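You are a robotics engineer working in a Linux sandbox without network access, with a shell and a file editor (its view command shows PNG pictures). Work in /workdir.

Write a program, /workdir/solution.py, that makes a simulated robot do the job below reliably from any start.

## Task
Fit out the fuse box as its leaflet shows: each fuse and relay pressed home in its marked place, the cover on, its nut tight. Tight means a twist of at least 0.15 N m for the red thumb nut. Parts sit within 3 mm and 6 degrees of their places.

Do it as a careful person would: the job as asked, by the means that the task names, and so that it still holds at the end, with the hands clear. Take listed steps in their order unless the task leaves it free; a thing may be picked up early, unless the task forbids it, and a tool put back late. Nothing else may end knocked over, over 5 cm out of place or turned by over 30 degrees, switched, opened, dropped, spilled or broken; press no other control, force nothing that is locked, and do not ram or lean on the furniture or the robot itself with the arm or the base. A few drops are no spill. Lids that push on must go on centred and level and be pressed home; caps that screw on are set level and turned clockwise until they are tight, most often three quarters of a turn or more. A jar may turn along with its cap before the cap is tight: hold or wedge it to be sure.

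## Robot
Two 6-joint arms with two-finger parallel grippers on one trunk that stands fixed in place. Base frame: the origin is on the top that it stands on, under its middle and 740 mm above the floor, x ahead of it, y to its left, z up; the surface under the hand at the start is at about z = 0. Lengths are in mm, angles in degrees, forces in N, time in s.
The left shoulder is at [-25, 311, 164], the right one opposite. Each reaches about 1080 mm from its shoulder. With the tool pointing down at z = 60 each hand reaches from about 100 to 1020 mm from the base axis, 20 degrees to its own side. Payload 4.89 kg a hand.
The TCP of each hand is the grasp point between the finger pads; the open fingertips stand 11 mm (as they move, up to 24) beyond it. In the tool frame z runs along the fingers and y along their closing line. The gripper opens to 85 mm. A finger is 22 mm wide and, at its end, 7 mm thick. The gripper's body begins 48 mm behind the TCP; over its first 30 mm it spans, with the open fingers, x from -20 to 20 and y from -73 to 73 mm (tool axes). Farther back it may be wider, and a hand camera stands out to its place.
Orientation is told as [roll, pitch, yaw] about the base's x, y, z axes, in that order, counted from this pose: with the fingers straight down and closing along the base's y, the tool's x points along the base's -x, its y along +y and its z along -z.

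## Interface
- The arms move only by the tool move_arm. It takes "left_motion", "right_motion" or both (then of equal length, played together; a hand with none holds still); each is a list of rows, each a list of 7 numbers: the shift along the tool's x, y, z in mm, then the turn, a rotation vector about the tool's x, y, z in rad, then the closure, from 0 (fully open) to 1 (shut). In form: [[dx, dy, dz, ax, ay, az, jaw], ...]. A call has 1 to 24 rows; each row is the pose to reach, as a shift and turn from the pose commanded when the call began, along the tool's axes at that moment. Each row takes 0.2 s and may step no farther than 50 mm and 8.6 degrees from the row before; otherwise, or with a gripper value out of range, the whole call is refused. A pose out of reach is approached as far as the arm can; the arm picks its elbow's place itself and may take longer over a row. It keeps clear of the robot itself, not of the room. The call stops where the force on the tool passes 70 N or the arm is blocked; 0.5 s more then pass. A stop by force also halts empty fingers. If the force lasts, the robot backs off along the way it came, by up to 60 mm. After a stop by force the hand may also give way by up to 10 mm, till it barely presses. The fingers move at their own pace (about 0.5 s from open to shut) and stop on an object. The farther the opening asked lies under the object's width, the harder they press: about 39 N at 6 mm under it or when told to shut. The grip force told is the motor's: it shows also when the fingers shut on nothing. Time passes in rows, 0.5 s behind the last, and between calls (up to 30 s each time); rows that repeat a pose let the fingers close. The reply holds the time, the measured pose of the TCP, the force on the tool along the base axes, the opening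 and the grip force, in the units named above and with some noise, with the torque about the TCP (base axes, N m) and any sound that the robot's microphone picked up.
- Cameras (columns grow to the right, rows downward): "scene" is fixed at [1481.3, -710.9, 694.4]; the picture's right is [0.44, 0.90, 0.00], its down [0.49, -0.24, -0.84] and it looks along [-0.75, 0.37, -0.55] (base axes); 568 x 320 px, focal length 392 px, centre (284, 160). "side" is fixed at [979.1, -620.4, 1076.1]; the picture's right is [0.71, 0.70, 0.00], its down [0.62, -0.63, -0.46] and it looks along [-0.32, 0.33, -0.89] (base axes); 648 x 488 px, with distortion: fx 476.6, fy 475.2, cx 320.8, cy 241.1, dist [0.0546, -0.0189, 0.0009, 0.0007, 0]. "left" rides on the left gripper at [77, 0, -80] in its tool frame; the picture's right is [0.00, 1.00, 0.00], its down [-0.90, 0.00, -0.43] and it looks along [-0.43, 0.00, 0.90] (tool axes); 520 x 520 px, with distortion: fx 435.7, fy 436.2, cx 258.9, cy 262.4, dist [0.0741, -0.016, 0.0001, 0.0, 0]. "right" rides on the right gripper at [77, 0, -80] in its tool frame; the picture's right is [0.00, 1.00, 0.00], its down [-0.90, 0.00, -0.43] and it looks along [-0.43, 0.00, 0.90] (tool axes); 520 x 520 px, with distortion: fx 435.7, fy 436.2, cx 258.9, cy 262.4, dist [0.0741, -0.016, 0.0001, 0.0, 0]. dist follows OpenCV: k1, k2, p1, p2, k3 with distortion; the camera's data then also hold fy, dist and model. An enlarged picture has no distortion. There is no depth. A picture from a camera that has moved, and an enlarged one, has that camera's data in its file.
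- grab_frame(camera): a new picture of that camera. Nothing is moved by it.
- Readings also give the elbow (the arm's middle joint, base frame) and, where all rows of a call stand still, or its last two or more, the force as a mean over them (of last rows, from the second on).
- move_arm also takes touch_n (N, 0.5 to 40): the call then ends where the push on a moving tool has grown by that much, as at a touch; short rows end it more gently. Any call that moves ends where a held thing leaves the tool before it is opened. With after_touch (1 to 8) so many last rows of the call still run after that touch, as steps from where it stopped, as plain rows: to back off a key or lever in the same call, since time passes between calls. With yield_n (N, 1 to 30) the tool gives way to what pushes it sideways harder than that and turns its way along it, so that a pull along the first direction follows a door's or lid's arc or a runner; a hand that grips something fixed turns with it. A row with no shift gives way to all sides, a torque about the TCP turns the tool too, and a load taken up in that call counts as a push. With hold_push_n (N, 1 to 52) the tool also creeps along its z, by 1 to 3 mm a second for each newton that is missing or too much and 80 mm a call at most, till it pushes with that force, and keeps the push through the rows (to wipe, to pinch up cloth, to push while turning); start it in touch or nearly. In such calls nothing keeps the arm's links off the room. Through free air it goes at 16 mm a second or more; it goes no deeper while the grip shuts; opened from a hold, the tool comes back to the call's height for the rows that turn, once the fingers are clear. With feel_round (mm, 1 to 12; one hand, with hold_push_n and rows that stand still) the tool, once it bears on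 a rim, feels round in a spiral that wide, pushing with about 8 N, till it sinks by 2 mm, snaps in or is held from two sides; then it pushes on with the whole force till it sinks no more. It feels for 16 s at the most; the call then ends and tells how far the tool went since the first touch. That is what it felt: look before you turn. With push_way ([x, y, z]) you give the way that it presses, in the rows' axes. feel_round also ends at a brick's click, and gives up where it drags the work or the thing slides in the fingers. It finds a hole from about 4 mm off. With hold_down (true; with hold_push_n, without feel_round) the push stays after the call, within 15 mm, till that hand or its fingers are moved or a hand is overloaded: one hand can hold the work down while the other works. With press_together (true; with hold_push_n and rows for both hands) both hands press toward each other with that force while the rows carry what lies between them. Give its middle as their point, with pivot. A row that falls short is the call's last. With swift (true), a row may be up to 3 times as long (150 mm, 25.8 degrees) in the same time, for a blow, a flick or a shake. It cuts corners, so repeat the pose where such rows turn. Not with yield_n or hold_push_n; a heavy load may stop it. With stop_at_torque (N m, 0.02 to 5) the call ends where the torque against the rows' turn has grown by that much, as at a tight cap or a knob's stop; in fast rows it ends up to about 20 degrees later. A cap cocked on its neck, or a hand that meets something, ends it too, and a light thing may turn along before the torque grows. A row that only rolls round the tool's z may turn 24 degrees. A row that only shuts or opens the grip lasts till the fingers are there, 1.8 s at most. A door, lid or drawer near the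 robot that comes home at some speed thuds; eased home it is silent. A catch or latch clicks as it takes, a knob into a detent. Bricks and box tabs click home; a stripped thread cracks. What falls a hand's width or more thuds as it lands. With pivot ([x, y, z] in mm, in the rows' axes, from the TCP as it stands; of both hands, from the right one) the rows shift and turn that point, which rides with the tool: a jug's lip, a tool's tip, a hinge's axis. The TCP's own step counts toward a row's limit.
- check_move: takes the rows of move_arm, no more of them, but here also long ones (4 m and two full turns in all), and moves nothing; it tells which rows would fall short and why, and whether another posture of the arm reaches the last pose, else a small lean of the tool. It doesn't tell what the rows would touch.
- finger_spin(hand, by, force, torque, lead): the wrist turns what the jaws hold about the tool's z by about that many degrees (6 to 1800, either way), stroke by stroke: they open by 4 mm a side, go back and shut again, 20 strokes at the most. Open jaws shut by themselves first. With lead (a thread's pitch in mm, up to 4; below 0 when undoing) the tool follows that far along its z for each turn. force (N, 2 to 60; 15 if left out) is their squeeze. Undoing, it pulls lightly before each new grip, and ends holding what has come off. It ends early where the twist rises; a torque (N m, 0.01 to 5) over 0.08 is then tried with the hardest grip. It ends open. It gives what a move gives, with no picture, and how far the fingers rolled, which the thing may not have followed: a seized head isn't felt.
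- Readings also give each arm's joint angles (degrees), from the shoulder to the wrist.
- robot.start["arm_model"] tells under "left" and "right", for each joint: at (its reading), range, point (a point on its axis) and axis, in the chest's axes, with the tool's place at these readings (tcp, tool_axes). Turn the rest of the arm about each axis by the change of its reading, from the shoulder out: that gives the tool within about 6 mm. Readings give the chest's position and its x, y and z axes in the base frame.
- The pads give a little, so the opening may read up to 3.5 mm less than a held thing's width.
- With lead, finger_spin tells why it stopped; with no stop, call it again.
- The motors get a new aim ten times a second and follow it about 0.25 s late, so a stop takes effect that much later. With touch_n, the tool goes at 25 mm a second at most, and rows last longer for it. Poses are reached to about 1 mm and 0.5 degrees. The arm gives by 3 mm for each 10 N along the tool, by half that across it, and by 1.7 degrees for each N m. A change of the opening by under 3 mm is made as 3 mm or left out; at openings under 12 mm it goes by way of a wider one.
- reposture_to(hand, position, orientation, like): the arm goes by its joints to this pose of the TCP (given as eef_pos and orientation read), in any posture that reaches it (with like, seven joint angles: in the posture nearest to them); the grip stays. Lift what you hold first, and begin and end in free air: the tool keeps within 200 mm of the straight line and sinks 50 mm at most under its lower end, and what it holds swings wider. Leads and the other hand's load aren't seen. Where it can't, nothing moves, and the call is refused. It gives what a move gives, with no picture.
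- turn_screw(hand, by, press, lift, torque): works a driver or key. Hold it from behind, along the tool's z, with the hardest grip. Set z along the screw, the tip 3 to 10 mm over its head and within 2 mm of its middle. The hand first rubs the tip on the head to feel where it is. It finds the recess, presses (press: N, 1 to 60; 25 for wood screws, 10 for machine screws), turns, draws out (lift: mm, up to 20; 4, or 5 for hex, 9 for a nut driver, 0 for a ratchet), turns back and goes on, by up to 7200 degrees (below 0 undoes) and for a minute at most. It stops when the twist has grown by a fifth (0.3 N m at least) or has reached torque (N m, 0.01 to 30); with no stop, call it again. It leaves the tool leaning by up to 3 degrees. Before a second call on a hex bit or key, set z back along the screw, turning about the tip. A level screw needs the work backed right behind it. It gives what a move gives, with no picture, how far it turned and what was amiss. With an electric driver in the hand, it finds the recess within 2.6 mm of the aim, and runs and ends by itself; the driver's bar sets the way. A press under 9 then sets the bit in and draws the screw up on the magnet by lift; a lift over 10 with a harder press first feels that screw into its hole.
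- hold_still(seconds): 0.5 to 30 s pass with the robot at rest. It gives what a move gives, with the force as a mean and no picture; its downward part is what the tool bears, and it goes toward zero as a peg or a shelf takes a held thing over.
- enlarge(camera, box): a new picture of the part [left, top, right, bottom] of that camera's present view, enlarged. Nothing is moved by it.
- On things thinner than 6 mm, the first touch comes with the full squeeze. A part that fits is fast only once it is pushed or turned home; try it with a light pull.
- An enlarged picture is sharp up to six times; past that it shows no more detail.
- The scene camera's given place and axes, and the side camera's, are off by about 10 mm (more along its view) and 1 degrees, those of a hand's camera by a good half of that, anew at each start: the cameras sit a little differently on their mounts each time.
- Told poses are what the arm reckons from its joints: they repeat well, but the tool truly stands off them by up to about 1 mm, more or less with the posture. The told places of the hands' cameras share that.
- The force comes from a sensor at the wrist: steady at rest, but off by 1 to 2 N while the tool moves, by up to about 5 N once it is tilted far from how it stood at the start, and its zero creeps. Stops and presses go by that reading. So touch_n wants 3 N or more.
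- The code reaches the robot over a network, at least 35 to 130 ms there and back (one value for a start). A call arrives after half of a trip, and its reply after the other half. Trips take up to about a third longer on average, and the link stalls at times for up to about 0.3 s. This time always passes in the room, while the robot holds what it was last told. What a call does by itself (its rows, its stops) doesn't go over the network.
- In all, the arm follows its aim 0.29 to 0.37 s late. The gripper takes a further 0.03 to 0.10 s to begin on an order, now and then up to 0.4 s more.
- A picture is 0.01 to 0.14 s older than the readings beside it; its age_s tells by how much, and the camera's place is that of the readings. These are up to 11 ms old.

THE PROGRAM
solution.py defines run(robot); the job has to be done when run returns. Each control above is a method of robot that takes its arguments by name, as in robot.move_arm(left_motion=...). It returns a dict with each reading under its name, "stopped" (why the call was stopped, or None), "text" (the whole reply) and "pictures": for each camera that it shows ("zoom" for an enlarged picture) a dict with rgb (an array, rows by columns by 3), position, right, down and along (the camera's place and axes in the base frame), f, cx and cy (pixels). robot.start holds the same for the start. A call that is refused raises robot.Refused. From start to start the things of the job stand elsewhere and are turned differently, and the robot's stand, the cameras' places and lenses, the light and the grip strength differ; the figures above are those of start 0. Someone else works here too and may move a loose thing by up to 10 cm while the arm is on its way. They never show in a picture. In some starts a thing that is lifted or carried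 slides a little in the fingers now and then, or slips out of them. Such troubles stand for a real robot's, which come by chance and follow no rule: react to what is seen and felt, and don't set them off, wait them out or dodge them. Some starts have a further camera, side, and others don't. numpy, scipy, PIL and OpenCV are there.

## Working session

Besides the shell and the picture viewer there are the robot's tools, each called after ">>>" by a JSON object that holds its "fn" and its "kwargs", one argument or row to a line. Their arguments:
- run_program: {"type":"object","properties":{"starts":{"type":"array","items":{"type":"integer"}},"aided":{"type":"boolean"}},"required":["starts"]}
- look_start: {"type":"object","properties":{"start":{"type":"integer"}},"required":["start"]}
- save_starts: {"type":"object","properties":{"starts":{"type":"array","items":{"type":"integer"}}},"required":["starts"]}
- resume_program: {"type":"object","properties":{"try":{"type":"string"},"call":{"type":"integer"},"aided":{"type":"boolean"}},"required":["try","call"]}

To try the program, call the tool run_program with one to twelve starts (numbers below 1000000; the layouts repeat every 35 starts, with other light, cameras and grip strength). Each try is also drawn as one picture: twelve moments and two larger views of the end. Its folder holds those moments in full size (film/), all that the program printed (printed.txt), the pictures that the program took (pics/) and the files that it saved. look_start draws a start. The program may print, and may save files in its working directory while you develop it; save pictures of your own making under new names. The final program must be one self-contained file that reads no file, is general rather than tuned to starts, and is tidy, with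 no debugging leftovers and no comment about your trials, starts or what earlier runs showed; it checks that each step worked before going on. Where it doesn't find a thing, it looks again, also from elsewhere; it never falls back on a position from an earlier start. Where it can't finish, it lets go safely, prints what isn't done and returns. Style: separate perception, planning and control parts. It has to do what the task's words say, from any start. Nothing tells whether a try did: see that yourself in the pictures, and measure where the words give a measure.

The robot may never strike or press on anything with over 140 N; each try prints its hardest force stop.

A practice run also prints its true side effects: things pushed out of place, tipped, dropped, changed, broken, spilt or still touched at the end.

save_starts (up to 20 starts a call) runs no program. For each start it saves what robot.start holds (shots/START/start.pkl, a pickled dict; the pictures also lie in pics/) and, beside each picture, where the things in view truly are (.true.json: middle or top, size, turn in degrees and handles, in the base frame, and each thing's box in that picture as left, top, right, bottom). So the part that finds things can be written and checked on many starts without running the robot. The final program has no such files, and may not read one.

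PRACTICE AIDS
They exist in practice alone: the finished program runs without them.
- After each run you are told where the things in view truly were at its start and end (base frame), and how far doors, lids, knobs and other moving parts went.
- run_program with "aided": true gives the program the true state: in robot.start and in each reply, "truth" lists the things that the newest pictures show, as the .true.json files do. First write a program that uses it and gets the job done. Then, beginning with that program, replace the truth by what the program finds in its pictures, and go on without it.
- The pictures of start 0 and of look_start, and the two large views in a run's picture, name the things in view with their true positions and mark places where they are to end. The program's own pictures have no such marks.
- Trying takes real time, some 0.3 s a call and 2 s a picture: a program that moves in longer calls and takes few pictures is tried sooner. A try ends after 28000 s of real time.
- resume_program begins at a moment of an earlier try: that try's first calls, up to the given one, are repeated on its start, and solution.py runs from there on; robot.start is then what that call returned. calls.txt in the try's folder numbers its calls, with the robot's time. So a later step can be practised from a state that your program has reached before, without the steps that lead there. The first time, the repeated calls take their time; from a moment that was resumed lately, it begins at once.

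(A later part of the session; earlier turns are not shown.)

>>> {"fn": "run_program", "kwargs": {
  "starts": [6,10,11,12,13,14],
  "aided": true
}}

```text
start 6: the program ran to its end; ended at 1152 s after 509 calls; force stops 0; side effects: none; picture: runs/023_start6/film.png
truly, at the start (base frame, mm): fuse block middle [860.0, -235.0, 47.0], turned 0.0 degrees; clear fuse cover middle [1086.0, -339.0, 34.0], turned 95.0 degrees; large yellow fuse middle [724.0, -244.0, 9.0], turned 172.0 degrees; large green fuse middle [832.0, -358.0, 4.0], turned 68.0 degrees; large orange fuse middle [658.0, -168.0, 4.0], turned 150.0 degrees; large red fuse middle [496.0, -304.0, 4.0], turned -53.0 degrees; large blue fuse middle [514.0, -397.0, 4.0], turned -73.0 degrees; large white fuse middle [737.0, -352.0, 4.0], turned 41.0 degrees; black relay middle [854.0, -416.0, 14.0], turned -176.0 degrees; grey relay middle [767.0, -434.0, 14.0], turned -43.0 degrees; red thumb nut middle [933.0, -386.0, 8.0], turned 169.0 degrees; model boat leaflet middle [519.0, 30.0, 133.0], turned -90.0 degrees; cabin roof middle [372.0, 30.0, 21.0], turned -90.0 degrees; model water can middle [325.0, -403.0, 25.0], turned -90.0 degrees; roof rest middle [372.0, 30.0, 6.0], turned -90.0 degrees; fuse stand middle [648.0, -315.0, 9.0], turned 0.0 degrees
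truly, at the end (base frame, mm): fuse block middle [859.0, -235.0, 47.0], turned 0.0 degrees; clear fuse cover middle [860.0, -236.0, 48.0], turned 180.0 degrees; large yellow fuse middle [791.0, -259.0, 39.0], turned 0.0 degrees; large green fuse middle [818.0, -259.0, 39.0], turned 0.0 degrees; large orange fuse middle [845.0, -259.0, 39.0], turned 180.0 degrees; large red fuse middle [872.0, -259.0, 39.0], turned 0.0 degrees; large blue fuse middle [899.0, -258.0, 39.0], turned 0.0 degrees; large white fuse middle [926.0, -259.0, 39.0], turned 0.0 degrees; black relay middle [819.0, -213.0, 42.0], turned 0.0 degrees; grey relay middle [899.0, -213.0, 42.0], turned 0.0 degrees; red thumb nut middle [859.0, -235.0, 88.0], turned 150.0 degrees; fuse stand middle [648.0, -315.0, 9.0], turned 0.0 degrees; model boat leaflet middle [519.0, 30.0, 133.0], turned -90.0 degrees; model water can middle [325.0, -403.0, 25.0], turned -90.0 degrees
truly, parts that move: kitchen scale tare button slides from 0 (shut) to 2 (open) mm: -0 at the start, -0 to -0 on the way, -0 at the end
slide | slide | slide | slide | bla:there is nothing u | bla:there is nothing u | bla:isn't where was

start 10: the program ran to its end; ended at 2190 s after 1148 calls; force stops 0; side effects: none; picture: runs/023_start10/film.png
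truly, at the start (base frame, mm): fuse block middle [843.0, -235.0, 47.0], turned 0.0 degrees; clear fuse cover middle [1058.0, -331.0, 34.0], turned 83.0 degrees; large yellow fuse middle [665.0, -165.0, 4.0], turned -161.0 degrees; large green fuse middle [946.0, -436.0, 4.0], turned -61.0 degrees; large orange fuse middle [927.0, -369.0, 4.0], turned 27.0 degrees; large red fuse middle [766.0, -454.0, 4.0], turned -165.0 degrees; large blue fuse middle [826.0, -444.0, 4.0], turned 74.0 degrees; large white fuse middle [525.0, -243.0, 4.0], turned -131.0 degrees; black relay middle [753.0, -398.0, 14.0], turned 157.0 degrees; grey relay middle [539.0, -341.0, 14.0], turned -60.0 degrees; red thumb nut middle [846.0, -372.0, 8.0], turned 162.0 degrees; model boat leaflet middle [519.0, 30.0, 133.0], turned -90.0 degrees; cabin roof middle [372.0, 30.0, 21.0], turned -90.0 degrees; roof rest middle [372.0, 30.0, 6.0], turned -90.0 degrees; fuse stand middle [648.0, -315.0, 9.0], turned 0.0 degrees; model hull middle [255.0, 30.0, 26.0], turned -90.0 degrees
truly, at the end (base frame, mm): fuse block middle [844.0, -240.0, 47.0], turned 2.0 degrees; clear fuse cover middle [1058.0, -331.0, 34.0], turned 83.0 degrees; large yellow fuse middle [778.0, -266.0, 39.0], turned -178.0 degrees; large green fuse middle [805.0, -265.0, 39.0], turned 2.0 degrees; large orange fuse middle [832.0, -264.0, 39.0], turned 2.0 degrees; large red fuse middle [859.0, -263.0, 39.0], turned -178.0 degrees; large blue fuse middle [886.0, -262.0, 39.0], turned 2.0 degrees; large white fuse middle [607.0, -342.0, 22.0], turned -92.0 degrees; black relay middle [803.0, -220.0, 43.0], turned 2.0 degrees; grey relay middle [611.0, -340.0, 45.0], turned 1.0 degrees; red thumb nut middle [846.0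, -372.0, 8.0], turned 162.0 degrees; fuse stand middle [648.0, -314.0, 9.0], turned 0.0 degrees; model boat leaflet middle [519.0, 30.0, 133.0], turned -90.0 degrees; red cabin middle [340.0, 330.0, 21.0], turned -90.0 degrees; model water can middle [325.0, -403.0, 25.0], turned -90.0 degrees
truly, parts that move: kitchen scale tare button slides from 0 (shut) to 2 (open) mm: -0 at the start, -0 to -0 on the way, -0 at the end
Not done: the white fuse (it isn't where it was).
Not done: the grey relay (it is nowhere to be seen).
Not done: the cover (its turn never came).
Not done: the thumb nut (its turn never came).
whi:slipped out of the | putback | gre:isn't where was | whi:isn't where was | slide | slide | whi:there is nothing u | slide | whi:isn't where was | whi:the fingers didn't | slide | whi:there is nothing u | slide | whi:isn't where was | slide | whi:there is nothing u | slide | slide | whi:there is

start 11: the program ran to its end; ended at 999 s after 407 calls; force stops 0; side effects: none; picture: runs/023_start11/film.png
truly, at the start (base frame, mm): fuse block middle [873.0, -236.0, 47.0], turned -2.0 degrees; clear fuse cover middle [1067.0, -260.0, 34.0], turned 91.0 degrees; large yellow fuse middle [513.0, -322.0, 4.0], turned 106.0 degrees; large green fuse middle [540.0, -410.0, 4.0], turned 40.0 degrees; large orange fuse middle [907.0, -429.0, 4.0], turned 8.0 degrees; large red fuse middle [819.0, -356.0, 4.0], turned -43.0 degrees; large blue fuse middle [755.0, -410.0, 4.0], turned 155.0 degrees; large white fuse middle [838.0, -464.0, 4.0], turned -153.0 degrees; black relay middle [760.0, -356.0, 14.0], turned -79.0 degrees; grey relay middle [959.0, -363.0, 14.0], turned 99.0 degrees; red thumb nut middle [1025.0, -441.0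, 8.0], turned 139.0 degrees; model boat leaflet middle [519.0, 30.0, 133.0], turned -90.0 degrees; model water can middle [325.0, -403.0, 25.0], turned -90.0 degrees; mushroom vent middle [325.0, -351.0, 20.0], turned -90.0 degrees; model chimney middle [325.0, -299.0, 30.0], turned -90.0 degrees; bow board middle [255.0, -403.0, 32.0], turned -90.0 degrees
truly, at the end (base frame, mm): fuse block middle [872.0, -235.0, 47.0], turned -2.0 degrees; clear fuse cover middle [873.0, -236.0, 48.0], turned -2.0 degrees; large yellow fuse middle [803.0, -257.0, 39.0], turned -2.0 degrees; large green fuse middle [830.0, -258.0, 39.0], turned -2.0 degrees; large orange fuse middle [857.0, -259.0, 39.0], turned 178.0 degrees; large red fuse middle [884.0, -260.0, 39.0], turned 178.0 degrees; large blue fuse middle [911.0, -261.0, 39.0], turned -2.0 degrees; large white fuse middle [938.0, -262.0, 39.0], turned -2.0 degrees; black relay middle [832.0, -212.0, 42.0], turned -2.0 degrees; grey relay middle [912.0, -214.0, 42.0], turned -2.0 degrees; red thumb nut middle [872.0, -235.0, 88.0], turned 125.0 degrees; fuse stand middle [648.0, -315.0, 9.0], turned 0.0 degrees; model boat leaflet middle [519.0, 30.0, 133.0], turned -90.0 degrees; red cabin middle [340.0, 330.0, 21.0], turned -90.0 degrees; model water can middle [325.0, -403.0, 25.0], turned -90.0 degrees
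truly, parts that move: kitchen scale tare button slides from 0 (shut) to 2 (open) mm: -0 at the start, -0 to -0 on the way, -0 at the end
bla:isn't where was

start 12: the program ran to its end; ended at 3127 s after 1906 calls; force stops 0; side effects: none; picture: runs/023_start12/film.png
truly, at the start (base frame, mm): fuse block middle [815.0, -421.0, 47.0], turned 163.0 degrees; clear fuse cover middle [1038.0, -333.0, 34.0], turned 89.0 degrees; large yellow fuse middle [858.0, -259.0, 4.0], turned 161.0 degrees; large green fuse middle [526.0, -257.0, 4.0], turned -92.0 degrees; large orange fuse middle [621.0, -205.0, 4.0], turned 2.0 degrees; large red fuse middle [785.0, -268.0, 4.0], turned -57.0 degrees; large blue fuse middle [502.0, -488.0, 4.0], turned 3.0 degrees; large white fuse middle [774.0, -231.0, 4.0], turned -54.0 degrees; black relay middle [656.0, -220.0, 14.0], turned 112.0 degrees; grey relay middle [473.0, -371.0, 14.0], turned -6.0 degrees; red thumb nut middle [988.0, -456.0, 8.0], turned 175.0 degrees; model boat leaflet middle [469.0, -20.0, 133.0], turned -90.0 degrees; fuse box leaflet middle [820.0, -81.0, 133.0], turned 0.0 degrees; diesel filter leaflet middle [840.0, 131.0, 133.0], turned 180.0 degrees; model water can middle [275.0, -453.0, 25.0], turned -90.0 degrees; fuse stand middle [598.0, -365.0, 9.0], turned 0.0 degrees
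truly, at the end (base frame, mm): fuse block middle [815.0, -421.0, 47.0], turned 163.0 degrees; clear fuse cover middle [1038.0, -333.0, 34.0], turned 89.0 degrees; large yellow fuse middle [886.0, -419.0, 39.0], turned -17.0 degrees; large green fuse middle [577.0, -276.0, 22.0], turned 180.0 degrees; large orange fuse middle [835.0, -402.0, 39.0], turned 163.0 degrees; large red fuse middle [809.0, -394.0, 39.0], turned -17.0 degrees; large blue fuse middle [783.0, -386.0, 39.0], turned -17.0 degrees; large white fuse middle [573.0, -373.0, 22.0], turned -90.0 degrees; black relay middle [846.0, -454.0, 42.0], turned -17.0 degrees; grey relay middle [770.0, -430.0, 42.0], turned -17.0 degrees; red thumb nut middle [988.0, -456.0, 8.0], turned 175.0 degrees; fuse stand middle [598.0, -366.0, 9.0], turned 0.0 degrees; red cabin middle [290.0, 280.0, 21.0], turned -90.0 degrees; fuse box leaflet middle [820.0, -81.0, 133.0], turned 0.0 degrees; model boat leaflet middle [469.0, -20.0, 133.0], turned -90.0 degrees
Not done: the green fuse (it slipped out of the fingers).
Not done: the white fuse (it is nowhere to be seen).
Not done: the cover (its turn never came).
Not done: the thumb nut (its turn never came).
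slide | gre:slipped out of the | gre:slipped out of the | putback | red:slipped out of the | red:slipped out of the | red:slipped out of the | red:isn't where was | bla:isn't where was | nosnap | nosnap | gre:slipped out of the

start 13: the program ran to its end; ended at 1028 s after 412 calls; force stops 0; side effects: none; picture: runs/023_start13/film.png
truly, at the start (base frame, mm): fuse block middle [853.0, -273.0, 47.0], turned 2.0 degrees; clear fuse cover middle [1070.0, -291.0, 34.0], turned 83.0 degrees; large yellow fuse middle [660.0, -219.0, 4.0], turned 144.0 degrees; large green fuse middle [876.0, -481.0, 4.0], turned 13.0 degrees; large orange fuse middle [801.0, -428.0, 4.0], turned -33.0 degrees; large red fuse middle [783.0, -526.0, 4.0], turned -83.0 degrees; large blue fuse middle [525.0, -264.0, 4.0], turned 177.0 degrees; large white fuse middle [708.0, -511.0, 4.0], turned 65.0 degrees; black relay middle [738.0, -420.0, 14.0], turned -108.0 degrees; grey relay middle [509.0, -335.0, 14.0], turned 72.0 degrees; red thumb nut middle [995.0, -434.0, 8.0], turned 81.0 degrees; model boat leaflet middle [519.0, -20.0, 133.0], turned -90.0 degrees; cabin roof middle [372.0, -20.0, 21.0], turned -90.0 degrees; roof rest middle [372.0, -20.0, 6.0], turned -90.0 degrees; model water can middle [325.0, -453.0, 25.0], turned -90.0 degrees; mushroom vent middle [325.0, -401.0, 20.0], turned -90.0 degrees
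truly, at the end (base frame, mm): fuse block middle [852.0, -273.0, 47.0], turned 2.0 degrees; clear fuse cover middle [852.0, -274.0, 48.0], turned 2.0 degrees; large yellow fuse middle [785.0, -299.0, 39.0], turned 2.0 degrees; large green fuse middle [812.0, -298.0, 39.0], turned 2.0 degrees; large orange fuse middle [839.0, -298.0, 39.0], turned -178.0 degrees; large red fuse middle [866.0, -297.0, 39.0], turned -178.0 degrees; large blue fuse middle [893.0, -296.0, 39.0], turned -178.0 degrees; large white fuse middle [920.0, -294.0, 39.0], turned 2.0 degrees; black relay middle [811.0, -252.0, 42.0], turned 2.0 degrees; grey relay middle [891.0, -249.0, 42.0], turned 2.0 degrees; red thumb nut middle [852.0, -273.0, 88.0], turned 57.0 degrees; fuse stand middle [648.0, -365.0, 9.0], turned 0.0 degrees; red cabin middle [340.0, 280.0, 21.0], turned -90.0 degrees; model water can middle [325.0, -453.0, 25.0], turned -90.0 degrees; model chimney middle [325.0, -349.0, 30.0], turned -90.0 degrees; mushroom vent middle [325.0, -401.0, 20.0], turned -90.0 degrees
truly, parts that move: kitchen scale tare button slides from 0 (shut) to 2 (open) mm: -0 at the start, -0 to -0 on the way, -0 at the end
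slide

start 14: the program ran to its end; ended at 1583 s after 947 calls; force stops 0; side effects: none; picture: runs/023_start14/film.png
truly, at the start (base frame, mm): fuse block middle [867.0, -221.0, 47.0], turned 1.0 degrees; clear fuse cover middle [1085.0, -287.0, 34.0], turned 96.0 degrees; large yellow fuse middle [705.0, -172.0, 4.0], turned -134.0 degrees; large green fuse middle [490.0, -309.0, 4.0], turned 111.0 degrees; large orange fuse middle [526.0, -444.0, 4.0], turned -41.0 degrees; large red fuse middle [937.0, -421.0, 4.0], turned -79.0 degrees; large blue fuse middle [515.0, -250.0, 4.0], turned -120.0 degrees; large white fuse middle [879.0, -372.0, 4.0], turned 76.0 degrees; black relay middle [782.0, -385.0, 14.0], turned -141.0 degrees; grey relay middle [744.0, -448.0, 14.0], turned -32.0 degrees; red thumb nut middle [1102.0, -431.0, 8.0], turned 142.0 degrees; model boat leaflet middle [519.0, 30.0, 133.0], turned -90.0 degrees; cabin roof middle [372.0, 30.0, 21.0], turned -90.0 degrees; roof rest middle [372.0, 30.0, 6.0], turned -90.0 degrees; model hull middle [255.0, 30.0, 26.0], turned -90.0 degrees; fuse stand middle [648.0, -315.0, 9.0], turned 0.0 degrees
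truly, at the end (base frame, mm): fuse block middle [867.0, -221.0, 47.0], turned 1.0 degrees; clear fuse cover middle [1085.0, -287.0, 34.0], turned 96.0 degrees; large yellow fuse middle [800.0, -245.0, 39.0], turned -179.0 degrees; large green fuse middle [827.0, -245.0, 39.0], turned 1.0 degrees; large orange fuse middle [854.0, -245.0, 39.0], turned -179.0 degrees; large red fuse middle [881.0, -244.0, 39.0], turned -179.0 degrees; large blue fuse middle [622.0, -322.0, 22.0], turned -90.0 degrees; large white fuse middle [935.0, -244.0, 39.0], turned 1.0 degrees; black relay middle [827.0, -199.0, 42.0], turned 1.0 degrees; grey relay middle [907.0, -198.0, 42.0], turned 0.0 degrees; red thumb nut middle [1102.0, -431.0, 8.0], turned 142.0 degrees; fuse stand middle [648.0, -314.0, 9.0], turned 0.0 degrees; model boat leaflet middle [519.0, 30.0, 133.0], turned -90.0 degrees; red cabin middle [340.0, 330.0, 21.0], turned -90.0 degrees; model water can middle [325.0, -403.0, 25.0], turned -90.0 degrees
Not done: the blue fuse (it is nowhere to be seen).
Not done: the cover (its turn never came).
Not done: the thumb nut (its turn never came).
```

```bash
cd /workdir && cat dev/tr.sh && ls runs/023_start14 && grep -n "^==\|SETBACK\|PUT BACK\|=> " runs/023_start14/trace.txt | head -80
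```

```text
#!/bin/bash
# tr.sh run [from-regex] [n]
f=$(ls /workdir/runs/$1*/trace.txt | head -1)
awk -v p="${2:-.}" '$0~p{s=1} s' $f | grep -v '^    #[0-9]* picture' | sed -e "s/move_a //; s/{'touch_n': \([0-9]*\).0}/T\1/" | cut -c1-${W:-190} | head -${3:-60}
calls.txt
film
film.png
log.pkl
pics
printed.txt
solution.py
trace.txt
23:== yellow fuse
53:  => True 3s [800.0, -245.0, 39.0]
54:== green fuse
75:  => True 2s [827.0, -245.0, 39.0]
76:== orange fuse
97:  => True 2s [854.0, -245.0, 39.0]
98:== red fuse
119:  => True 2s [881.0, -244.0, 39.0]
120:== blue fuse
304:  => False 27s [622.0, -319.0, 22.0]
305:== white fuse
326:  => True 2s [935.0, -244.0, 39.0]
327:== black relay
348:  => True 2s [827.0, -199.0, 42.0]
349:== grey relay
370:  => True 2s [907.0, -198.0, 42.0]
381:== blue fuse
562:  => False 26s [622.0, -322.0, 22.0]
```

```bash
cd /workdir && dev/tr.sh 023_start14 "== blue" 70
```

```text
== blue fuse
 grasp e38 ('lean 23', array([22.2,  0. ,  7.4]), 29.0) 0.5s
  refit e39 1.64 moved 2.6/0.7 err [-3.1 -0.   0.5] yaw -0.0 tilt 88.5/88
      TRUTH #183 large blue fuse [515.0, -250.0, 4.0] -120.0 -> [513.0, -248.0, 4.0] -112.0 88 tcp [512.8, -248.0, 26.5] t 364.6
 goal e40 (2, array([-25. ,  82. ,  22.4])) 0.2s
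  slots due 0 seen None
  check e41 True stand [ 646.9 -314. ] -0.02 ([648.0, -314.0], 0.0)
    #191 T4 [622.3, -224.3, 44.5] [0.1, 22.6, -90.0] F [-0.6, -0.3, 2.8] gap 28.8 the force
  touch at -0.0 [0.4 0.5]
 grasp e42 ('lean 0', array([21.8,  0. , 11.6]), 29.0) 0.8s
  refit e43 1.66 moved 2.5/0.3 err [-2.1 -0.5  0.5] yaw 0.3 tilt 88.5/88
      TRUTH #202 large blue fuse [622.0, -225.0, 22.0] -90.0 -> [619.0, -225.0, 22.0] -88.0 88 tcp [619.3, -218.8, 44.9] t 397.0
 goal e44 (2, array([-25. , -10. ,  22.4])) 0.1s
  slots due 2 seen (3, 1.2)
  check e45 True stand [ 646.9 -314. ] -0.02 ([648.0, -314.0], 0.0)
    #212 T4 [621.4, -312.2, 44.9] [0.0, 0.1, -89.8] F [-0.4, 0.2, 1.0] gap 28.8 the force
  touch at +0.0 [-0.5  0.1]
 grasp e46 ('lean 0', array([21.8,  0. , 11.6]), 29.0) 1.0s
  refit e47 1.66 moved 2.7/0.2 err [-1.7 -0.6  0.5] yaw 0.2 tilt 88.5/88
 goal e48 (2, array([-25. , -10. ,  22.4])) 0.1s
  slots due 2 seen (3, 1.2)
  check e49 True stand [ 646.9 -314. ] -0.02 ([648.0, -314.0], 0.0)
    #228 T4 [622.2, -313.3, 44.4] [-0.1, 0.1, -90.3] F [-0.7, -0.3, 1.0] gap 28.8 the force
  touch at -0.1 [ 0.3 -0.3]
 grasp e50 ('lean 0', array([21.8,  0. , 11.6]), 29.0) 1.0s
  refit e51 1.68 moved 2.0/0.1 err [-2.  -0.6  0.5] yaw -0.1 tilt 88.5/88
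 goal e52 (2, array([-25. , -10. ,  22.4])) 0.1s
  slots due 2 seen (3, 1.4)
  check e53 True stand [ 646.9 -314. ] -0.02 ([648.0, -314.0], 0.0)
    #244 T4 [622.2, -312.5, 44.1] [-0.1, 0.1, -90.3] F [-0.4, -0.4, 1.3] gap 28.8 the force
  touch at -0.1 [ 0.3 -0. ]
 grasp e54 ('lean 0', array([21.8,  0. , 11.6]), 29.0) 1.0s
  refit e55 1.68 moved 2.0/0.0 err [-2.  -0.5  0.5] yaw 0.0 tilt 88.5/88
 goal e56 (2, array([-25. , -10. ,  22.4])) 0.1s
  slots due 2 seen (3, 1.4)
  check e57 True stand [ 646.9 -314. ] -0.02 ([648.0, -314.0], 0.0)
    #262 T4 [622.1, -313.4, 44.5] [0.0, -0.4, -89.8] F [-0.4, -0.1, 0.9] gap 28.8 the force
  touch at -0.0 [ 0.2 -0. ]
 grasp e58 ('lean 0', array([21.8,  0. , 11.6]), 29.0) 1.0s
  refit e59 1.68 moved 2.0/0.4 err [-2.  -0.4  0.5] yaw 0.4 tilt 88.5/88
 goal e60 (2, array([-25. , -10. ,  22.4])) 0.1s
  slots due 2 seen (3, 1.5)
  check e61 True stand [ 646.9 -314. ] -0.02 ([648.0, -314.0], 0.0)
    #278 T4 [621.9, -312.9, 44.7] [0.2, 0.0, -89.8] F [0.1, -0.1, 0.6] gap 28.8 the force
  touch at +0.3 [-0.   0.2]
 grasp e62 ('lean 0', array([21.8,  0. , 11.6]), 29.0) 1.0s
  refit e63 1.69 moved 1.9/0.3 err [-1.9 -0.7  0.5] yaw 0.3 tilt 88.5/88
 goal e64 (2, array([-25. , -10. ,  22.4])) 0.1s
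  slots due 2 seen (3, 1.3)
  check e65 True stand [ 646.9 -314. ] -0.02 ([648.0, -314.0], 0.0)
    #294 T4 [622.2, -313.6, 44.8] [-0.1, 0.2, -90.2] F [0.3, -0.5, 1.1] gap 28.8 the force
  touch at +0.0 [ 0.3 -0.3]
 grasp e66 ('lean 0', array([21.8,  0. , 11.6]), 29.0) 1.0s
  refit e67 1.68 moved 2.1/0.0 err [-2.1 -0.5  0.5] yaw -0.1 tilt 88.5/88
 goal e68 (2, array([-25. , -10. ,  22.4])) 0.1s
  slots due 2 seen (3, 1.3)
  check e69 True stand [ 646.9 -314. ] -0.02 ([648.0, -314.0], 0.0)
    #312 T4 [622.0, -313.5, 44.4] [-0.1, 0.2, -90.2] F [0.2, -0.1, 1.1] gap 29.2 the force
  touch at +0.2 [ 0.1 -0.4]
 grasp e70 ('lean 0', array([21.8,  0. , 11.6]), 29.0) 1.0s
  refit e71 1.67 moved 2.1/0.1 err [-2.1 -0.5  0.5] yaw 0.1 tilt 88.5/88
 goal e72 (2, array([-25. , -10. ,  22.4])) 0.1s
  slots due 2 seen (3, 1.3)
  check e73 True stand [ 646.9 -314. ] -0.02 ([648.0, -314.0], 0.0)
    #331 T4 [621.8, -313.2, 44.5] [0.1, -0.5, -89.7] F [-0.4, -0.3, 0.6] gap 29.2 the force
  touch at +0.0 [-0.1 -0.3]
 grasp e74 ('lean 0', array([21.8,  0. , 11.6]), 29.0) 1.0s
  refit e75 1.69 moved 2.2/0.7 err [-2.1 -0.5  0.5] yaw 0.7 tilt 88.5/88
 goal e76 (2, array([-25. , -10. ,  22.4])) 0.1s
  slots due 2 seen (3, 1.6)
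```

```bash
cd /workdir && cat src/b_shapes.py src/e_finding.py
```

```text
# ======================================================================
# Shapes: what is known about the things of the job and about the hand
# ======================================================================

Solid = namedtuple("Solid", "frame half stuff round")


def box(x, y, z, stuff=None):
    """A box given by its three ranges."""
    ranges = np.array([x, y, z], float)
    return Solid(pose(ranges.mean(1)), np.ptp(ranges, axis=1) / 2, stuff, False)


def drum(radius, z, stuff=None, x=0.0):
    """An upright cylinder."""
    return box((x - radius, x + radius), (-radius, radius), z, stuff)._replace(round=True)


def around(middle, size):
    return middle - size / 2, middle + size / 2


def cells(half, step):
    """Middles of the equal cells, at most `step` long, that fill -half..half."""
    count = max(1, int(np.ceil(2 * half / step)))
    return (np.arange(count) + 0.5) * 2 * half / count - half


def surface_samples(solid, step):
    """Rim samples (point and the two faces' normals) and face samples (point, normal) of a solid."""
    rims, faces = [], []
    if solid.round:
        for angle in cells(np.pi, step / solid.half[0]):
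            out = np.array([np.cos(angle), np.sin(angle), 0])
            faces.append((0.99 * solid.half * out, out))
            for end in (Z, -Z):
                rims.append((solid.half * (out + end), out, end))
                faces.append((solid.half * (0.75 * out + end), end))
    else:
        for axis, first, second in ((X, Y, Z), (Y, Z, X), (Z, X, Y)):
            for a, b in itertools.product((first, -first), (second, -second)):
                if solid.half @ axis > 1.5:
                    rims += [(solid.half * (a + b) + s * axis, a, b) for s in cells(solid.half @ axis, step)]
            if min(solid.half @ first, solid.half @ second) > 1.5:
                faces += [(solid.half * normal + s * first + t * second, normal) for normal in (axis, -axis)
                          for s in cells(solid.half @ first, 1.5 * step) for t in cells(solid.half @ second, 1.5 * step)]
    placed = [np.array(samples) @ solid.frame[:3, :3].T for samples in (rims, faces)]
    for samples in placed:
        samples[:, 0] += solid.frame[:3, 3]
    return placed


class Shape:
    """A rigid thing made of solids, its body first. Solids of a named stuff are looked for in pictures."""

    def __init__(self, solids, step):
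        self.solids, self.body = solids, solids[0]
        self.stuffs = list(dict.fromkeys(solid.stuff for solid in solids if solid.stuff))
        rims, faces, rim_stuff, face_stuff = [], [], [], []
        for solid in solids:
            if solid.stuff:
                for samples, store, stuffs in zip(surface_samples(solid, step), (rims, faces), (rim_stuff, face_stuff)):
                    others = Solids([other for other in solids if other is not solid])
                    samples = samples[others.distance(samples[:, 0] + 0.3 * samples[:, 1:].sum(1)) > 0]
                    store.append(samples)
                    stuffs += [self.stuffs.index(solid.stuff)] * len(samples)
        self.rims, self.faces = np.concatenate(rims).astype(np.float32), np.concatenate(faces).astype(np.float32)
        self.rim_stuff, self.face_stuff = np.array(rim_stuff), np.array(face_stuff)
        self.middle = self.body.frame[:3, 3]

    def at(self, frame):
        return carried(frame, self.solids)

    def stand_free(self, eyes):
        """For each eye (in the shape's frame) and each rim sample: that it isn't seen against the shape's own body."""
        free, lesser = np.ones((len(eyes), len(self.rims)), bool), self.rim_stuff > 0
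        starts = np.repeat(eyes, lesser.sum(), axis=0)
        ends = 2 * np.tile(self.rims[lesser, 0], (len(eyes), 1)) - starts
        free[:, lesser] = Solids([self.body]).first_hit(starts, ends).reshape(len(eyes), -1) >= 1
        return free

    def middle_at(self, frame):
        return apply(frame, self.middle[None])[..., 0, :]


def carried(frame, solids):
    return [solid._replace(frame=frame @ solid.frame) for solid in solids]


class Solids:
    """Solids standing in the room, for questions of distance, sight and support."""

    def __init__(self, solids):
        solids = list(solids) or [box((0, 1), (0, 1), (-1e5, 1 - 1e5))]
        self.inverse = inv(np.array([solid.frame for solid in solids]))
        self.half = np.array([solid.half for solid in solids])[:, None]
        self.round = np.array([solid.round for solid in solids])

    def distance(self, points):
        """Signed distance of each point to the nearest solid."""
        if len(points) > 4000:
            return piecewise(self.distance, points, 4000)
        local = apply(self.inverse, points)
        beyond = abs(local) - self.half
        beyond[self.round, :, 0] = norm(local[self.round, :, :2], axis=-1) - self.half[self.round, :, 0]
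        beyond[self.round, :, 1] = -np.inf
        outside = np.sqrt(np.square(np.maximum(beyond, 0)).sum(-1))
        return (outside + np.minimum(beyond.max(-1), 0)).min(0)

    def first_hit(self, starts, ends, shrink=0.0):
        """Share of the way from start to end at which a solid is first met; 1 where none is."""
        if len(ends) > 4000:
            pairs = np.stack(np.broadcast_arrays(starts, ends), axis=1)
            return piecewise(lambda piece: self.first_hit(piece[:, 0], piece[:, 1], shrink), pairs, 4000)
        start = apply(self.inverse, np.atleast_2d(starts))
        way = apply(self.inverse, ends) - start
        way[way == 0] = 1e-9
        half = np.maximum(self.half * np.where(self.round[:, None, None], (0.8, 0.8, 1), 1) - shrink, 0.05)
        low, high = (-half - start) / way, (half - start) / way
        entry, leave = np.minimum(low, high).max(-1), np.maximum(low, high).min(-1)
        return np.where((entry < leave) & (leave > 0) & (entry < 1), np.maximum(entry, 0), 1.0).min(0)

    def height(self, places):
        """Height of the highest solid over each place on the table."""
        feet = np.c_[places[:, :2], np.zeros(len(places))]
        return 400 * (1 - self.first_hit(feet + 400 * Z, feet))


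def fuse_shape(colour):
    blades = [box(around(0, 1.6), around(y, 8), (-11.5, 0), "neutral") for y in (-8, 8)]
    number = box(around(0, 9.2), around(0, 13), (22, 22.4))
    return Shape([box(around(0, 9.2), around(0, 29), (0, 22), colour), number] + blades, 4.0)


def relay_shape(colour):
    blades = [box(around(x, 1.2), around(y, 6.3), (-10.5, 0), "neutral") for x in (-8.5, 8.5) for y in (-8, 8)]
    lettering = box(around(0, 25), around(0, 18), (26, 26.4))
    return Shape([box(around(0, 27.8), around(0, 27.8), (0, 26), colour), lettering] + blades, 4.0)


def easel_shape():
    """A leaflet: a base plate, a board that leans back from its front edge, and the struts behind."""
    board = box(around(0, 420), (0, 306), (-3, 0), "neutral")
    board = board._replace(frame=pose((0, -96.5, 0), turn(X, 60)) @ board.frame)
    struts = [box(around(0, 300), (-20, 96), (1, 90)), box(around(0, 300), (10, 75), (90, 180))]
    return Shape([box(around(0, 420), around(0, 193), (0, 1), "neutral"), board] + struts, 20.0)


SHOULDER_TOP, DECK_TOP, COVER_TOP, KNOB_TOP, STUD_TOP = 15.0, 34.0, 70.0, 81.0, 93.0     # levels of the fuse box
STAND_TOP = 18.0
FUSE_X, FUSE_Y = 27.0 * (np.arange(6) - 2.5), -24.0
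RELAY_X, RELAY_Y = (-40.0, 40.0), 22.0
BLADE_LENGTH, NUT_WIDTH, THREAD_PITCH = 12.0, 27.4, 1.0
NUT_TURNS = 6.0                   # from the thread's start down to the cover

BLOCK = Shape([box(around(0, 176), around(0, 88), (SHOULDER_TOP, DECK_TOP), "neutral"),
               box(around(0, 200), (-65, 55), (4, SHOULDER_TOP), "neutral"),
               box(around(0, 250), around(0, 150), (0, 4), "neutral"),
               box(around(0, 192), (-64, -46), (SHOULDER_TOP, SHOULDER_TOP + 0.2), "pale"),
               drum(3, (DECK_TOP, STUD_TOP))]
              + [drum(radius, (4, top), x=x) for x in (-114, 114) for radius, top in ((8, 22), (3, 32))], 10.0)
STAND = Shape([box(around(0, 110), around(0, 244), (0, STAND_TOP), "wood")], 10.0)
COVER = Shape([drum(18, (55, 67), "dark"), box(around(0, 184), around(0, 96), (0, 55), "tinted")], 7.0)
NUT = Shape([drum(NUT_WIDTH / 2, (2, 15), "red"), drum(8, (0, 2))], 3.5)
EASEL = easel_shape()
TABLE = box((-500, 2000), (-1500, 1500), (-100, 0))

Pattern = namedtuple("Pattern", "points length width direction")
BLOCK_SLOTS = Pattern(np.array([(x, FUSE_Y + dy, DECK_TOP) for x in FUSE_X for dy in (-8, 8)]
                               + [(x + dx, RELAY_Y + dy, DECK_TOP) for x in RELAY_X
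                                  for dx in (-8.5, 8.5) for dy in (-8, 8)]), 9.2, 2.4, 90.0)
STAND_SLOTS = Pattern(lattice([26.5], [-100, -60, -20, 20, 60, 100], [STAND_TOP]), 27.0, 3.8, 0.0)
STAND_POCKETS = lattice([-28], [-45, 45], [STAND_TOP])

# A part's frame: z from the blades' roots to the head, y along the width of the blades.
# Its seat is that frame when it is home, in the block's frame.
Part = namedtuple("Part", "name kind shape seat")
FUSES = [Part(f"{name} fuse", "fuse", fuse_shape("pale" if name == "white" else name), pose((x, FUSE_Y, DECK_TOP)))
         for name, x in zip(("yellow", "green", "orange", "red", "blue", "white"), FUSE_X)]
RELAYS = [Part(f"{name} relay", "relay", relay_shape(stuff), pose((x, RELAY_Y, DECK_TOP)))
          for name, stuff, x in zip(("black", "grey"), ("dark", "pale"), RELAY_X)]
LID = Part("cover", "cover", COVER, pose((0, 0, SHOULDER_TOP)))
THUMB_NUT = Part("thumb nut", "nut", NUT, pose((0, 0, KNOB_TOP)))
PARTS = FUSES + RELAYS + [LID, THUMB_NUT]        # in the leaflet's order

# The ways in which each kind of part can rest on a flat top: its axes, and the height of its origin.
LYING, ON_EDGE, ON_HEAD = turn(Y, -90), turn(X, 90), turn(X, 180)
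RESTS = {"fuse": [(turn(Y, -88.5), 4.4), (ON_EDGE, 14.5), (ON_HEAD, 22.0)],
         "relay": [(LYING, 14.0), (ON_EDGE, 14.0), (ON_HEAD, 26.0), (np.eye(3), 11.0)],
         "cover": [(np.eye(3), 0.0)],
         "nut": [(np.eye(3), 0.0), (ON_EDGE, 13.7)]}
# The poses in which it can stand in the stand's slots, and how far short of home it can stand on the block.
RACKS = {"fuse": pose(STAND_SLOTS.points, turn(Z, 90)), "relay": pose(STAND_POCKETS), "cover": [], "nut": []}
PROUD = {"fuse": [0, 9], "relay": [0, 9], "cover": [0], "nut": [NUT_TURNS * THREAD_PITCH]}

FULL_GAP = 85.3
CAMERA_PLACE, CAMERA_AXIS = np.array([77.0, 0, -80]), np.array([-0.43, 0, 0.903])     # in the tool's frame
# The edges of one pad that this camera sees while the hand is wide open, by their ends in the tool's frame.
PAD_EDGES = np.array([[(-12.7, 43.0, -22.0), (-12.7, 43.0, 4.0)], [(-8.7, 41.7, 7.8), (5.3, 41.7, 7.8)],
                      [(9.3, 44.5, -22.0), (9.3, 44.5, 5.0)], [(9.3, 49.8, -22.0), (9.3, 49.8, 5.0)],
                      [(9.3, 43.7, 7.6), (9.3, 48.2, 7.6)], [(9.3, 44.7, -30.0), (9.3, 48.2, -30.0)]])


def fingertip(gap):
    """How far the fingertips stand beyond the TCP."""
    return float(np.interp(gap, [0, 13, 30, 43, 60, 85], [23.2, 23.5, 22.7, 21.3, 18.2, 10.5]))


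def finger_solids(gap):
    """The fingers and their links in the tool's frame, as far as the hand camera can see them."""
    tip, solids = fingertip(gap), []
    for side in (-1, 1):
        for depth, width, near, far in ((7.5, 22, 0, 38), (10, 22, 4, 38), (12.2, 22, 8, 45), (31, 27, 42, 60)):
            solids.append(box(around(0, width), sorted(side * (gap / 2 + np.array([0, depth]))), (tip - far, tip - near)))
    return solids
# ======================================================================
# Perception: finding the things
# ======================================================================


def learn_white(camera, matches):
    """Takes the bare deck beside the block's slots as the camera's neutral grey."""
    spots = lattice([-20, -12, 12, 20], [-4, 10, 20, 30], [DECK_TOP])
    readings = [probe(match.view.rgb, match.view.project(apply(match.frame, spots))[None])[0] for match in matches]
    readings = np.concatenate(readings).astype(float)
    camera.white = np.median(readings[readings.min(1) > 0], axis=0)


def locate_pattern(matches):
    """The flat pose of a slot pattern that was matched in one or more pictures."""
    model = np.concatenate([match.points for match in matches])
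    seen = np.concatenate([match.view.on_level(match.pixels, match.points[0, 2]) for match in matches])[:, :2]
    yaw = yaw_of(align(model, seen)[0])
    return flat_pose(*(seen - apply(flat_pose(0, 0, yaw), model)[:, :2]).mean(0), yaw)


def drift(match, frame):
    """How far the matched slots are from where a pose of their pattern would put them."""
    return norm(apply(locate_pattern([match]), match.points) - apply(frame, match.points), axis=1).mean()


def match_pads(views):
    """Finds the open hand's pads, whose edges stay put in all the pictures."""
    edges = np.mean([layers(view, ("neutral",), 0.5)[1][..., 3] for view in views], axis=0)
    points = np.linspace(PAD_EDGES[:, 0], PAD_EDGES[:, 1], 10).reshape(-1, 3)
    points = np.r_[points, points * (1, -1, 1)]
    view, shift = views[0], np.zeros(3)
    for blur, step in ((2.5, 1.0), (1.2, 0.4), (0.5, 0.12)):
        shifts = shift + step * lattice(*[np.arange(-5, 6)] * 3)
        pixels = view.project(apply(view.tool, points + shifts[:, None]))
        inside = np.all(abs(pixels - view.size / 2) < view.size / 2 - 6, axis=-1)
        best = np.argmax(np.sum(probe(cv2.GaussianBlur(edges, (0, 0), blur), pixels) * inside, axis=1) / inside.sum(1))
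        shift = shifts[best]
    return Match(view, view.tool, points[::6], pixels[best, ::6])


def find_block(views, camera):
    """Finds the block by its slots, and with them the camera's mounting error and its grey."""
    matches = [match for match in (match_pattern(view, BLOCK_SLOTS) for view in views)
               if match and len(match.points) >= 14]
    if len(matches) < 2:
        return None
    frame = calibrate(camera, matches)
    matches = matches_near(views, BLOCK_SLOTS, frame, 8)
    if len(matches) < 3:
        return None
    learn_white(camera, matches)
    calibrate(camera, matches)
    return calibrate(camera, matches, match_pads(views))


def refind_block(views, frame, seated):
    """Finds the block, with the parts that are home in it, in the wider surroundings of its last pose; None if it isn't there."""
    def matches(trial):
        return matches_near(views, pattern, trial, 3)

    def slot_count(trial):
        return sum(len(match.points) for match in matches(trial))

    pattern, whole = free_slots(seated), AssemblyFit(seated, views)
    trials = [frame] + [match.frame for match in (match_pattern(view, pattern) for view in views) if match]
    if len(pattern.points) < 12:
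        steps = lattice(np.arange(-120, 121, 12), np.arange(-120, 121, 12), [0], np.arange(-30, 31, 10))
        frames = pose(frame[:3, 3] + steps[:, :3], turn(steps[:, 3:] * Z) @ frame[:3, :3])
        trials += [whole.refine(trial, sliding(5, 4), 6.0, 1.5).frame for trial in frames[np.argsort(-whole.rate(frames, 7.0))[:3]]]
    best = max((whole.refine(trial, sliding(1.5, 0.8), 2.0, 0.6) for trial in trials),
               key=lambda sighting: sighting.rating + 0.02 * slot_count(sighting.frame))
    if slot_count(best.frame) >= 10:
        return locate_pattern(matches(best.frame))
    return best.frame if seated and best.rating > 0.3 else None


def free_slots(seated):
    """The pattern of the block's slots that no part covers."""
    covering = Solids(part.shape.at(part.seat)[0] for part in seated)
    return BLOCK_SLOTS._replace(points=BLOCK_SLOTS.points[covering.distance(BLOCK_SLOTS.points) > 1])


def slots_in_sight(view, pattern, frame, solids):
    """How many of a pattern's slots a picture should show plainly."""
    points, eye = apply(frame, pattern.points), view.pose()[:3, 3]
    ends = pattern.length / 2 * frame[:3, :3] @ turn(Z, pattern.direction) @ X
    plain = unit(eye - points)[:, 2] > 0.55
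    for spots in (points - 1.3 * ends, points + 1.3 * ends):
        plain &= look_up(view, unhidden(view), spots)[1] & (Solids(solids).first_hit(eye, spots + Z) >= 1)
    return plain.sum()


def look_up(view, image, points):
    """An image's values at any number of points, and whether the fingers leave those in sight."""
    values, sight = (piecewise(lambda pixels: probe(layer, pixels[None])[0], view.project(points), 30000)
                     for layer in (image, unhidden(view)))
    return values, sight > 0.9


def find_stand(views):
    """Finds the stand by its row of slots; its two pockets tell which way round and how far along."""
    def pocket_darkness(frame):
        depths = []
        for pocket in STAND_POCKETS:
            spots = apply(frame, pocket + np.array([[0, 0, 0], [22, 0, 0], [-20, 0, 0], [0, 24, 0], [0, -24, 0]]))
            looks = [look_up(view, balanced(view)[..., 0], spots) for view in views]
            seen = [1 - values[0] / np.median(values[1:]) for values, sight in looks if sight.all()]
            depths.append(np.clip(np.median(seen), 0, 0.35) if seen else 0)
        return sum(depths)

    matches = [match for match in (match_pattern(view, STAND_SLOTS) for view in views) if match]
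    if not matches:
        return None
    row = max(matches, key=lambda match: len(match.points)).frame
    flipped = row @ flat_pose(2 * STAND_SLOTS.points[0, 0], 0, 180)
    frame = max((way @ flat_pose(0, shift, 0) for way in (row, flipped) for shift in (0, -40, 40)), key=pocket_darkness)
    matches = matches_near(views, STAND_SLOTS, frame, 3)
    return locate_pattern(matches) if matches and pocket_darkness(frame) > 0.2 else None


def refind_stand(views, frame):
    """The stand's pose; its last one holds unless another one explains more slots. None if it isn't seen."""
    trials = [matches_near(views, STAND_SLOTS, trial, 3) for trial in (frame, find_stand(views)) if trial is not None]
    best = max(trials, key=lambda matches: sum(len(match.points) for match in matches))
    return locate_pattern(best) if best else None


def intrusion(shape, frame, solids):
    """How deep the shape's body would reach into other solids or the table."""
    points = apply(frame, shape.faces[shape.face_stuff == 0, 0])
    return -min(solids.distance(points).min(), points[:, 2].min())


class TableMap:
    """A plan of the table: where bare wood was seen, and where only other things were."""
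    STEP = 4.0

    def __init__(self, views, region):
        self.views, self.corner = views, np.array(region[0], float)
        xs, ys = (np.arange(low, high, self.STEP) for low, high in zip(*region))
        self.places, self.size = lattice(xs, ys, [0]), (len(xs), len(ys))
        looks = [look_up(view, likeness(view, "wood"), self.places) for view in views]
        self.wood, self.sight = np.array([values > 0.5 for values, _ in looks]), np.array([sight for _, sight in looks])
        self.votes = (self.wood & self.sight).sum(0)
        self.bare = self.opened(self.votes > 0.45 * self.sight.sum(0), 2)
        paper = [np.prod(look_up(view, likeness(view, "neutral"), self.places), axis=0) > 0.5 for view in views]
        self.paper = np.any(paper, axis=0)

    def opened(self, mask, width):
        return cv2.morphologyEx(np.uint8(mask).reshape(self.size), cv2.MORPH_OPEN, np.ones((width, width))).ravel() > 0

    def patches(self, mask, least_area):
        count, labels = cv2.connectedComponents(np.uint8(mask).reshape(self.size))
        patches = [np.flatnonzero(labels == index) for index in range(1, count)]
        return [patch for patch in patches if len(patch) * self.STEP ** 2 > least_area]

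    def outline(self):
        """The table's edges. To the left, where the leaflets hide it, it goes on past the other arm."""
        wood = np.float32(self.places[np.concatenate(self.patches(self.opened(self.bare, 7), 6000)), :2])
        return cv2.convexHull(cv2.boxPoints(cv2.minAreaRect(np.r_[wood, wood + np.float32((0, 600))])))

    def easels(self, known, reader):
        """The leaflets: rectangles that show no wood, with wood along their visible edges. They face their reader."""
        taken, depth = Solids(known).distance(self.places) < 0, depth_within(self.outline(), self.places)
        covered = self.paper & ~self.bare & ~taken & (depth > 0)
        free = taken | (self.bare & ~self.paper & (self.votes > 1)) | (depth < -40)
        half = EASEL.body.half[:2]
        inner = lattice(cells(half[0], 30), cells(half[1], 30), [0])
        rim, _, _ = np.array([sample for sample in surface_samples(EASEL.body, 20)[0] if sample[0, 2] > 0.5]).transpose(1, 0, 2)
        outward = np.c_[np.trunc(rim[:, :2] / (half - 1)), np.zeros(len(rim))]

        def rate(trials, reach):
            frames = np.float32(pose(trials * (1, 1, 0), turn(trials[:, 2:] * Z)))

            def values(mask, points):
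                cell = (apply(frames, np.float32(points))[..., :2] - np.float32(self.corner)) / self.STEP
                return probe(np.float32(mask).reshape(self.size), cell[..., ::-1])
            return (np.sum(values(covered, rim - reach * outward) * values(self.bare, rim + reach * outward), axis=1)
                    - values(free, inner).sum(1))

        found, (low, high) = [], (self.places.min(0), self.places.max(0))
        coarse = lattice(np.arange(low[0], high[0], 20), np.arange(low[1], high[1] + 150, 20), np.arange(0, 180, 10))
        while len(found) < 3:
            ratings = piecewise(lambda trials: rate(trials, 16), coarse, 2000)
            options = []
            for trial in coarse[np.argsort(-ratings)[:6]]:
                for reach in (10, 6, 4):
                    trials = trial + lattice(*[np.arange(-3, 4)] * 3) * reach * (0.6, 0.6, 0.15)
                    rated = rate(trials, reach)
                    trial = trials[rated > rated.max() - 0.3].mean(0)
                options.append((rated.max(), *trial))
            rating, *trial = max(options)
            if rating < 9:
                break
            ways = [flat_pose(*trial) @ flat_pose(0, 0, way) for way in (0, 180)]
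            found.append(max(ways, key=lambda way: (way[:3, 3] - reader) @ way[:3, 1]))
            footprint = Solids(EASEL.at(found[-1])[:1]).distance(self.places) < 1
            free, covered = free | footprint, covered & ~footprint
        return found

    def clutter(self, known):
        """A box round each large thing on the table that is not among the known solids and can't be the cover.
        What looks like paper is taken to be as tall as a leaflet."""
        solids, strange = Solids(known), np.zeros(len(self.places), bool)
        open_table = (depth_within(self.outline(), self.places) > 10) & ~self.bare
        for view, sight in zip(self.views, self.sight):
            sight = sight & open_table & (look_up(view, view.rgb[..., 1], self.places)[0] < 245)
            strange[sight] |= solids.first_hit(view.pose()[:3, 3], self.places[sight], -6.0) >= 1
        boxes = []
        for patch in self.patches(self.opened(strange, 5), 2500):
            middle, size, yaw = cv2.minAreaRect(np.float32(self.places[patch, :2]))
            papery = self.paper[patch].mean() > 0.6
            if not papery or max(size) > 230:
                half = np.array([*size, 270 if papery else 60]) / 2
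                boxes.append(Solid(flat_pose(*middle, yaw, half[2]), half, None, False))
        return boxes


def depth_within(outline, places):
    """How far inside a convex outline each place is."""
    corners = outline[:, 0]
    inward = unit(np.roll(corners, -1, axis=0) - corners)[:, ::-1] * (-1, 1)
    return np.min(places[:, :2] @ inward.T - np.sum(corners * inward, axis=1), axis=1)


def likely_spots(part, views, bench, region, count):
    """Places in a region of the table where the pictures show a patch of the part's colour."""
    xs, ys = (np.arange(low, high, 4.0) for low, high in zip(*region))
    places, solids = lattice(xs, ys, [0]), Solids(bench.solids()[1:])
    possible = (depth_within(bench.outline, places) > -12) & (Solids(bench.scenery).height(places) < 9)
    places[:, 2] = np.minimum(solids.height(places), KNOB_TOP) + {"fuse": 9, "relay": 26, "nut": 14, "cover": 65}[part.kind]
    values, sight = np.array([look_up(view, likeness(view, part.shape.body.stuff), places) for view in views]).swapaxes(0, 1)
    for view, plain, alike in zip(views, sight, (values * sight > 0.2) & possible):
        plain[alike] = solids.first_hit(view.pose()[:3, 3], places[alike], 1.0) >= 1
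    shown = np.float32((values * sight).sum(0) / (sight.sum(0) + 0.7)).reshape(len(xs), len(ys))
    patches = cv2.blur(shown, (5, 5)) - 0.8 * cv2.blur(shown, (15, 15))
    peaks = np.flatnonzero((patches == cv2.dilate(patches, np.ones((7, 7)))).ravel() & (patches.ravel() > 0.08) & possible)
    return places[peaks[np.argsort(-patches.ravel()[peaks])[:count]]]


def resting_poses(part, place, levels, sockets):
    """Poses in which the part could rest with its body over `place`, in one group for each way of resting."""
    for level, (axes, height) in itertools.product(levels, RESTS[part.kind]):
        rest = pose((*-(axes @ part.shape.middle)[:2], level + height), axes)
        upright = abs(axes[2, 2]) > 0.9
        yaws = [0] if upright and part.kind == "nut" else np.arange(0, 180 if upright else 360, 15)
        trials = lattice(place[0] + np.array([-6, -2, 2, 6]), place[1] + np.array([-6, -2, 2, 6]), [0], yaws)
        yield pose(trials[:, :3], turn(trials[:, 3:] * Z)) @ rest
    for socket in sockets:
        if norm(socket[:2, 3] - place[:2]) < 18:
            yield pose(lattice([-2, 0, 2], [-2, 0, 2], [0])) @ socket


def best_views(views, point, count, blockers):
    """The views that show a point largest."""
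    def size(view):
        pixel = view.project(point[None])
        clear = blockers.first_hit(view.pose()[:3, 3], point[None] + 8 * Z, 1.0)[0] >= 1
        inside = np.all(abs(pixel - view.size / 2) < view.size / 2 - 12 * view.scale(point))
        return view.scale(point) * clear * inside * probe(unhidden(view), pixel[None])[0, 0]
    sizes = np.array([size(view) for view in views])
    return [views[index] for index in np.argsort(-sizes)[:count] if sizes[index] > 0]


def fit_part(part, views, place, bench):
    """The part's best pose near a place, whichever way it rests there."""
    others = bench.solids()[1:]
    solids = Solids(others)
    views = best_views(views, place, 4, solids)
    if not views:
        return None
    ring = place + lattice([-9, 0, 9], [-9, 0, 9], [0])
    levels = {level for level in np.round(solids.height(ring)) if level < 85}
    fit = Fit(part.shape, views[:3], others)
    rough = []
    for frames in resting_poses(part, place, levels, bench.sockets(part)):
        ratings = fit.rate(frames, 3.0)
        frame = frames[ratings.argmax()]
        if intrusion(part.shape, frame, solids) < 6:
            rough.append(Sighting(frame, Fit(part.shape, views[:3], others).note_hidden(frame).rate(frame[None], 3.0)[0]))
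    rough.sort(key=lambda sighting: -sighting.rating)
    fit = Fit(part.shape, views, others)
    fine = [fit.refine(frame, sliding(2.5, 7), 2.5, 0.8) for frame, rating in rough[:4]
            if rating > max(0.3, rough[0].rating - 0.3)]
    if not fine:
        return None
    level = max(fine, key=lambda sighting: sighting.rating)
    if len(views) < 2 or part.kind == "cover":
        return level
    tilted = fit.refine(level.frame, floating(2.0, 7), 2.0, 0.8)
    propped = difference(level.frame, tilted.frame)[1] > 4 and intrusion(part.shape, tilted.frame, solids) > -3
    best = tilted if propped and tilted.rating > level.rating + 0.08 else level
    return best if intrusion(part.shape, best.frame, solids) < 3 else None


def sightings_of(part, views, bench, region):
    """Poses in a region that could be the part's, the likeliest first."""
    fits = [fit_part(part, views, place, bench) for place in likely_spots(part, views, bench, region, 8)]
    sightings = [Sighting(frame, rating - bench.doubt_at(part.shape.middle_at(frame))) for frame, rating in filter(None, fits)]
    return sorted(sightings, key=lambda sighting: -sighting.rating)


def find_parts(parts, views, bench, region):
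    """Sightings of the parts in a region, by name. A thing counts as the part that it looks most like."""
    candidates = [(part, sighting) for part in parts for sighting in sightings_of(part, views, bench, region)
                  if sighting.rating > least_rating(part)]
    found, taken = {}, []
    for part, sighting in sorted(candidates, key=lambda candidate: -candidate[1].rating):
        if part.name not in found and intrusion(part.shape, sighting.frame, Solids(taken)) < 3:
            found[part.name] = sighting
            taken += part.shape.at(sighting.frame)
    return found


def least_rating(part):
    return 0.65 if part.shape.body.stuff == "dark" else 0.8


def refit_part(part, frame, view, others):
    """The pose of a resting part in a close picture, starting from where it was thought to be."""
    fit = Fit(part.shape, [view], others)
    upright = abs(frame[2, 2]) > 0.9
    angle = {"nut": 0 if upright else 6, "cover": 1.5}.get(part.kind, 5)
    return fit.refine(frame, sliding(2.0, angle), 2.5, 0.6)


def is_home(part, seat, views, others):
    """Whether the pictures show the part in its seat."""
    fit = Fit(part.shape, views, others)
    return fit.refine(seat, sliding(0.5, 1), 1.2, 0.8).rating > least_rating(part) - 0.3
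```

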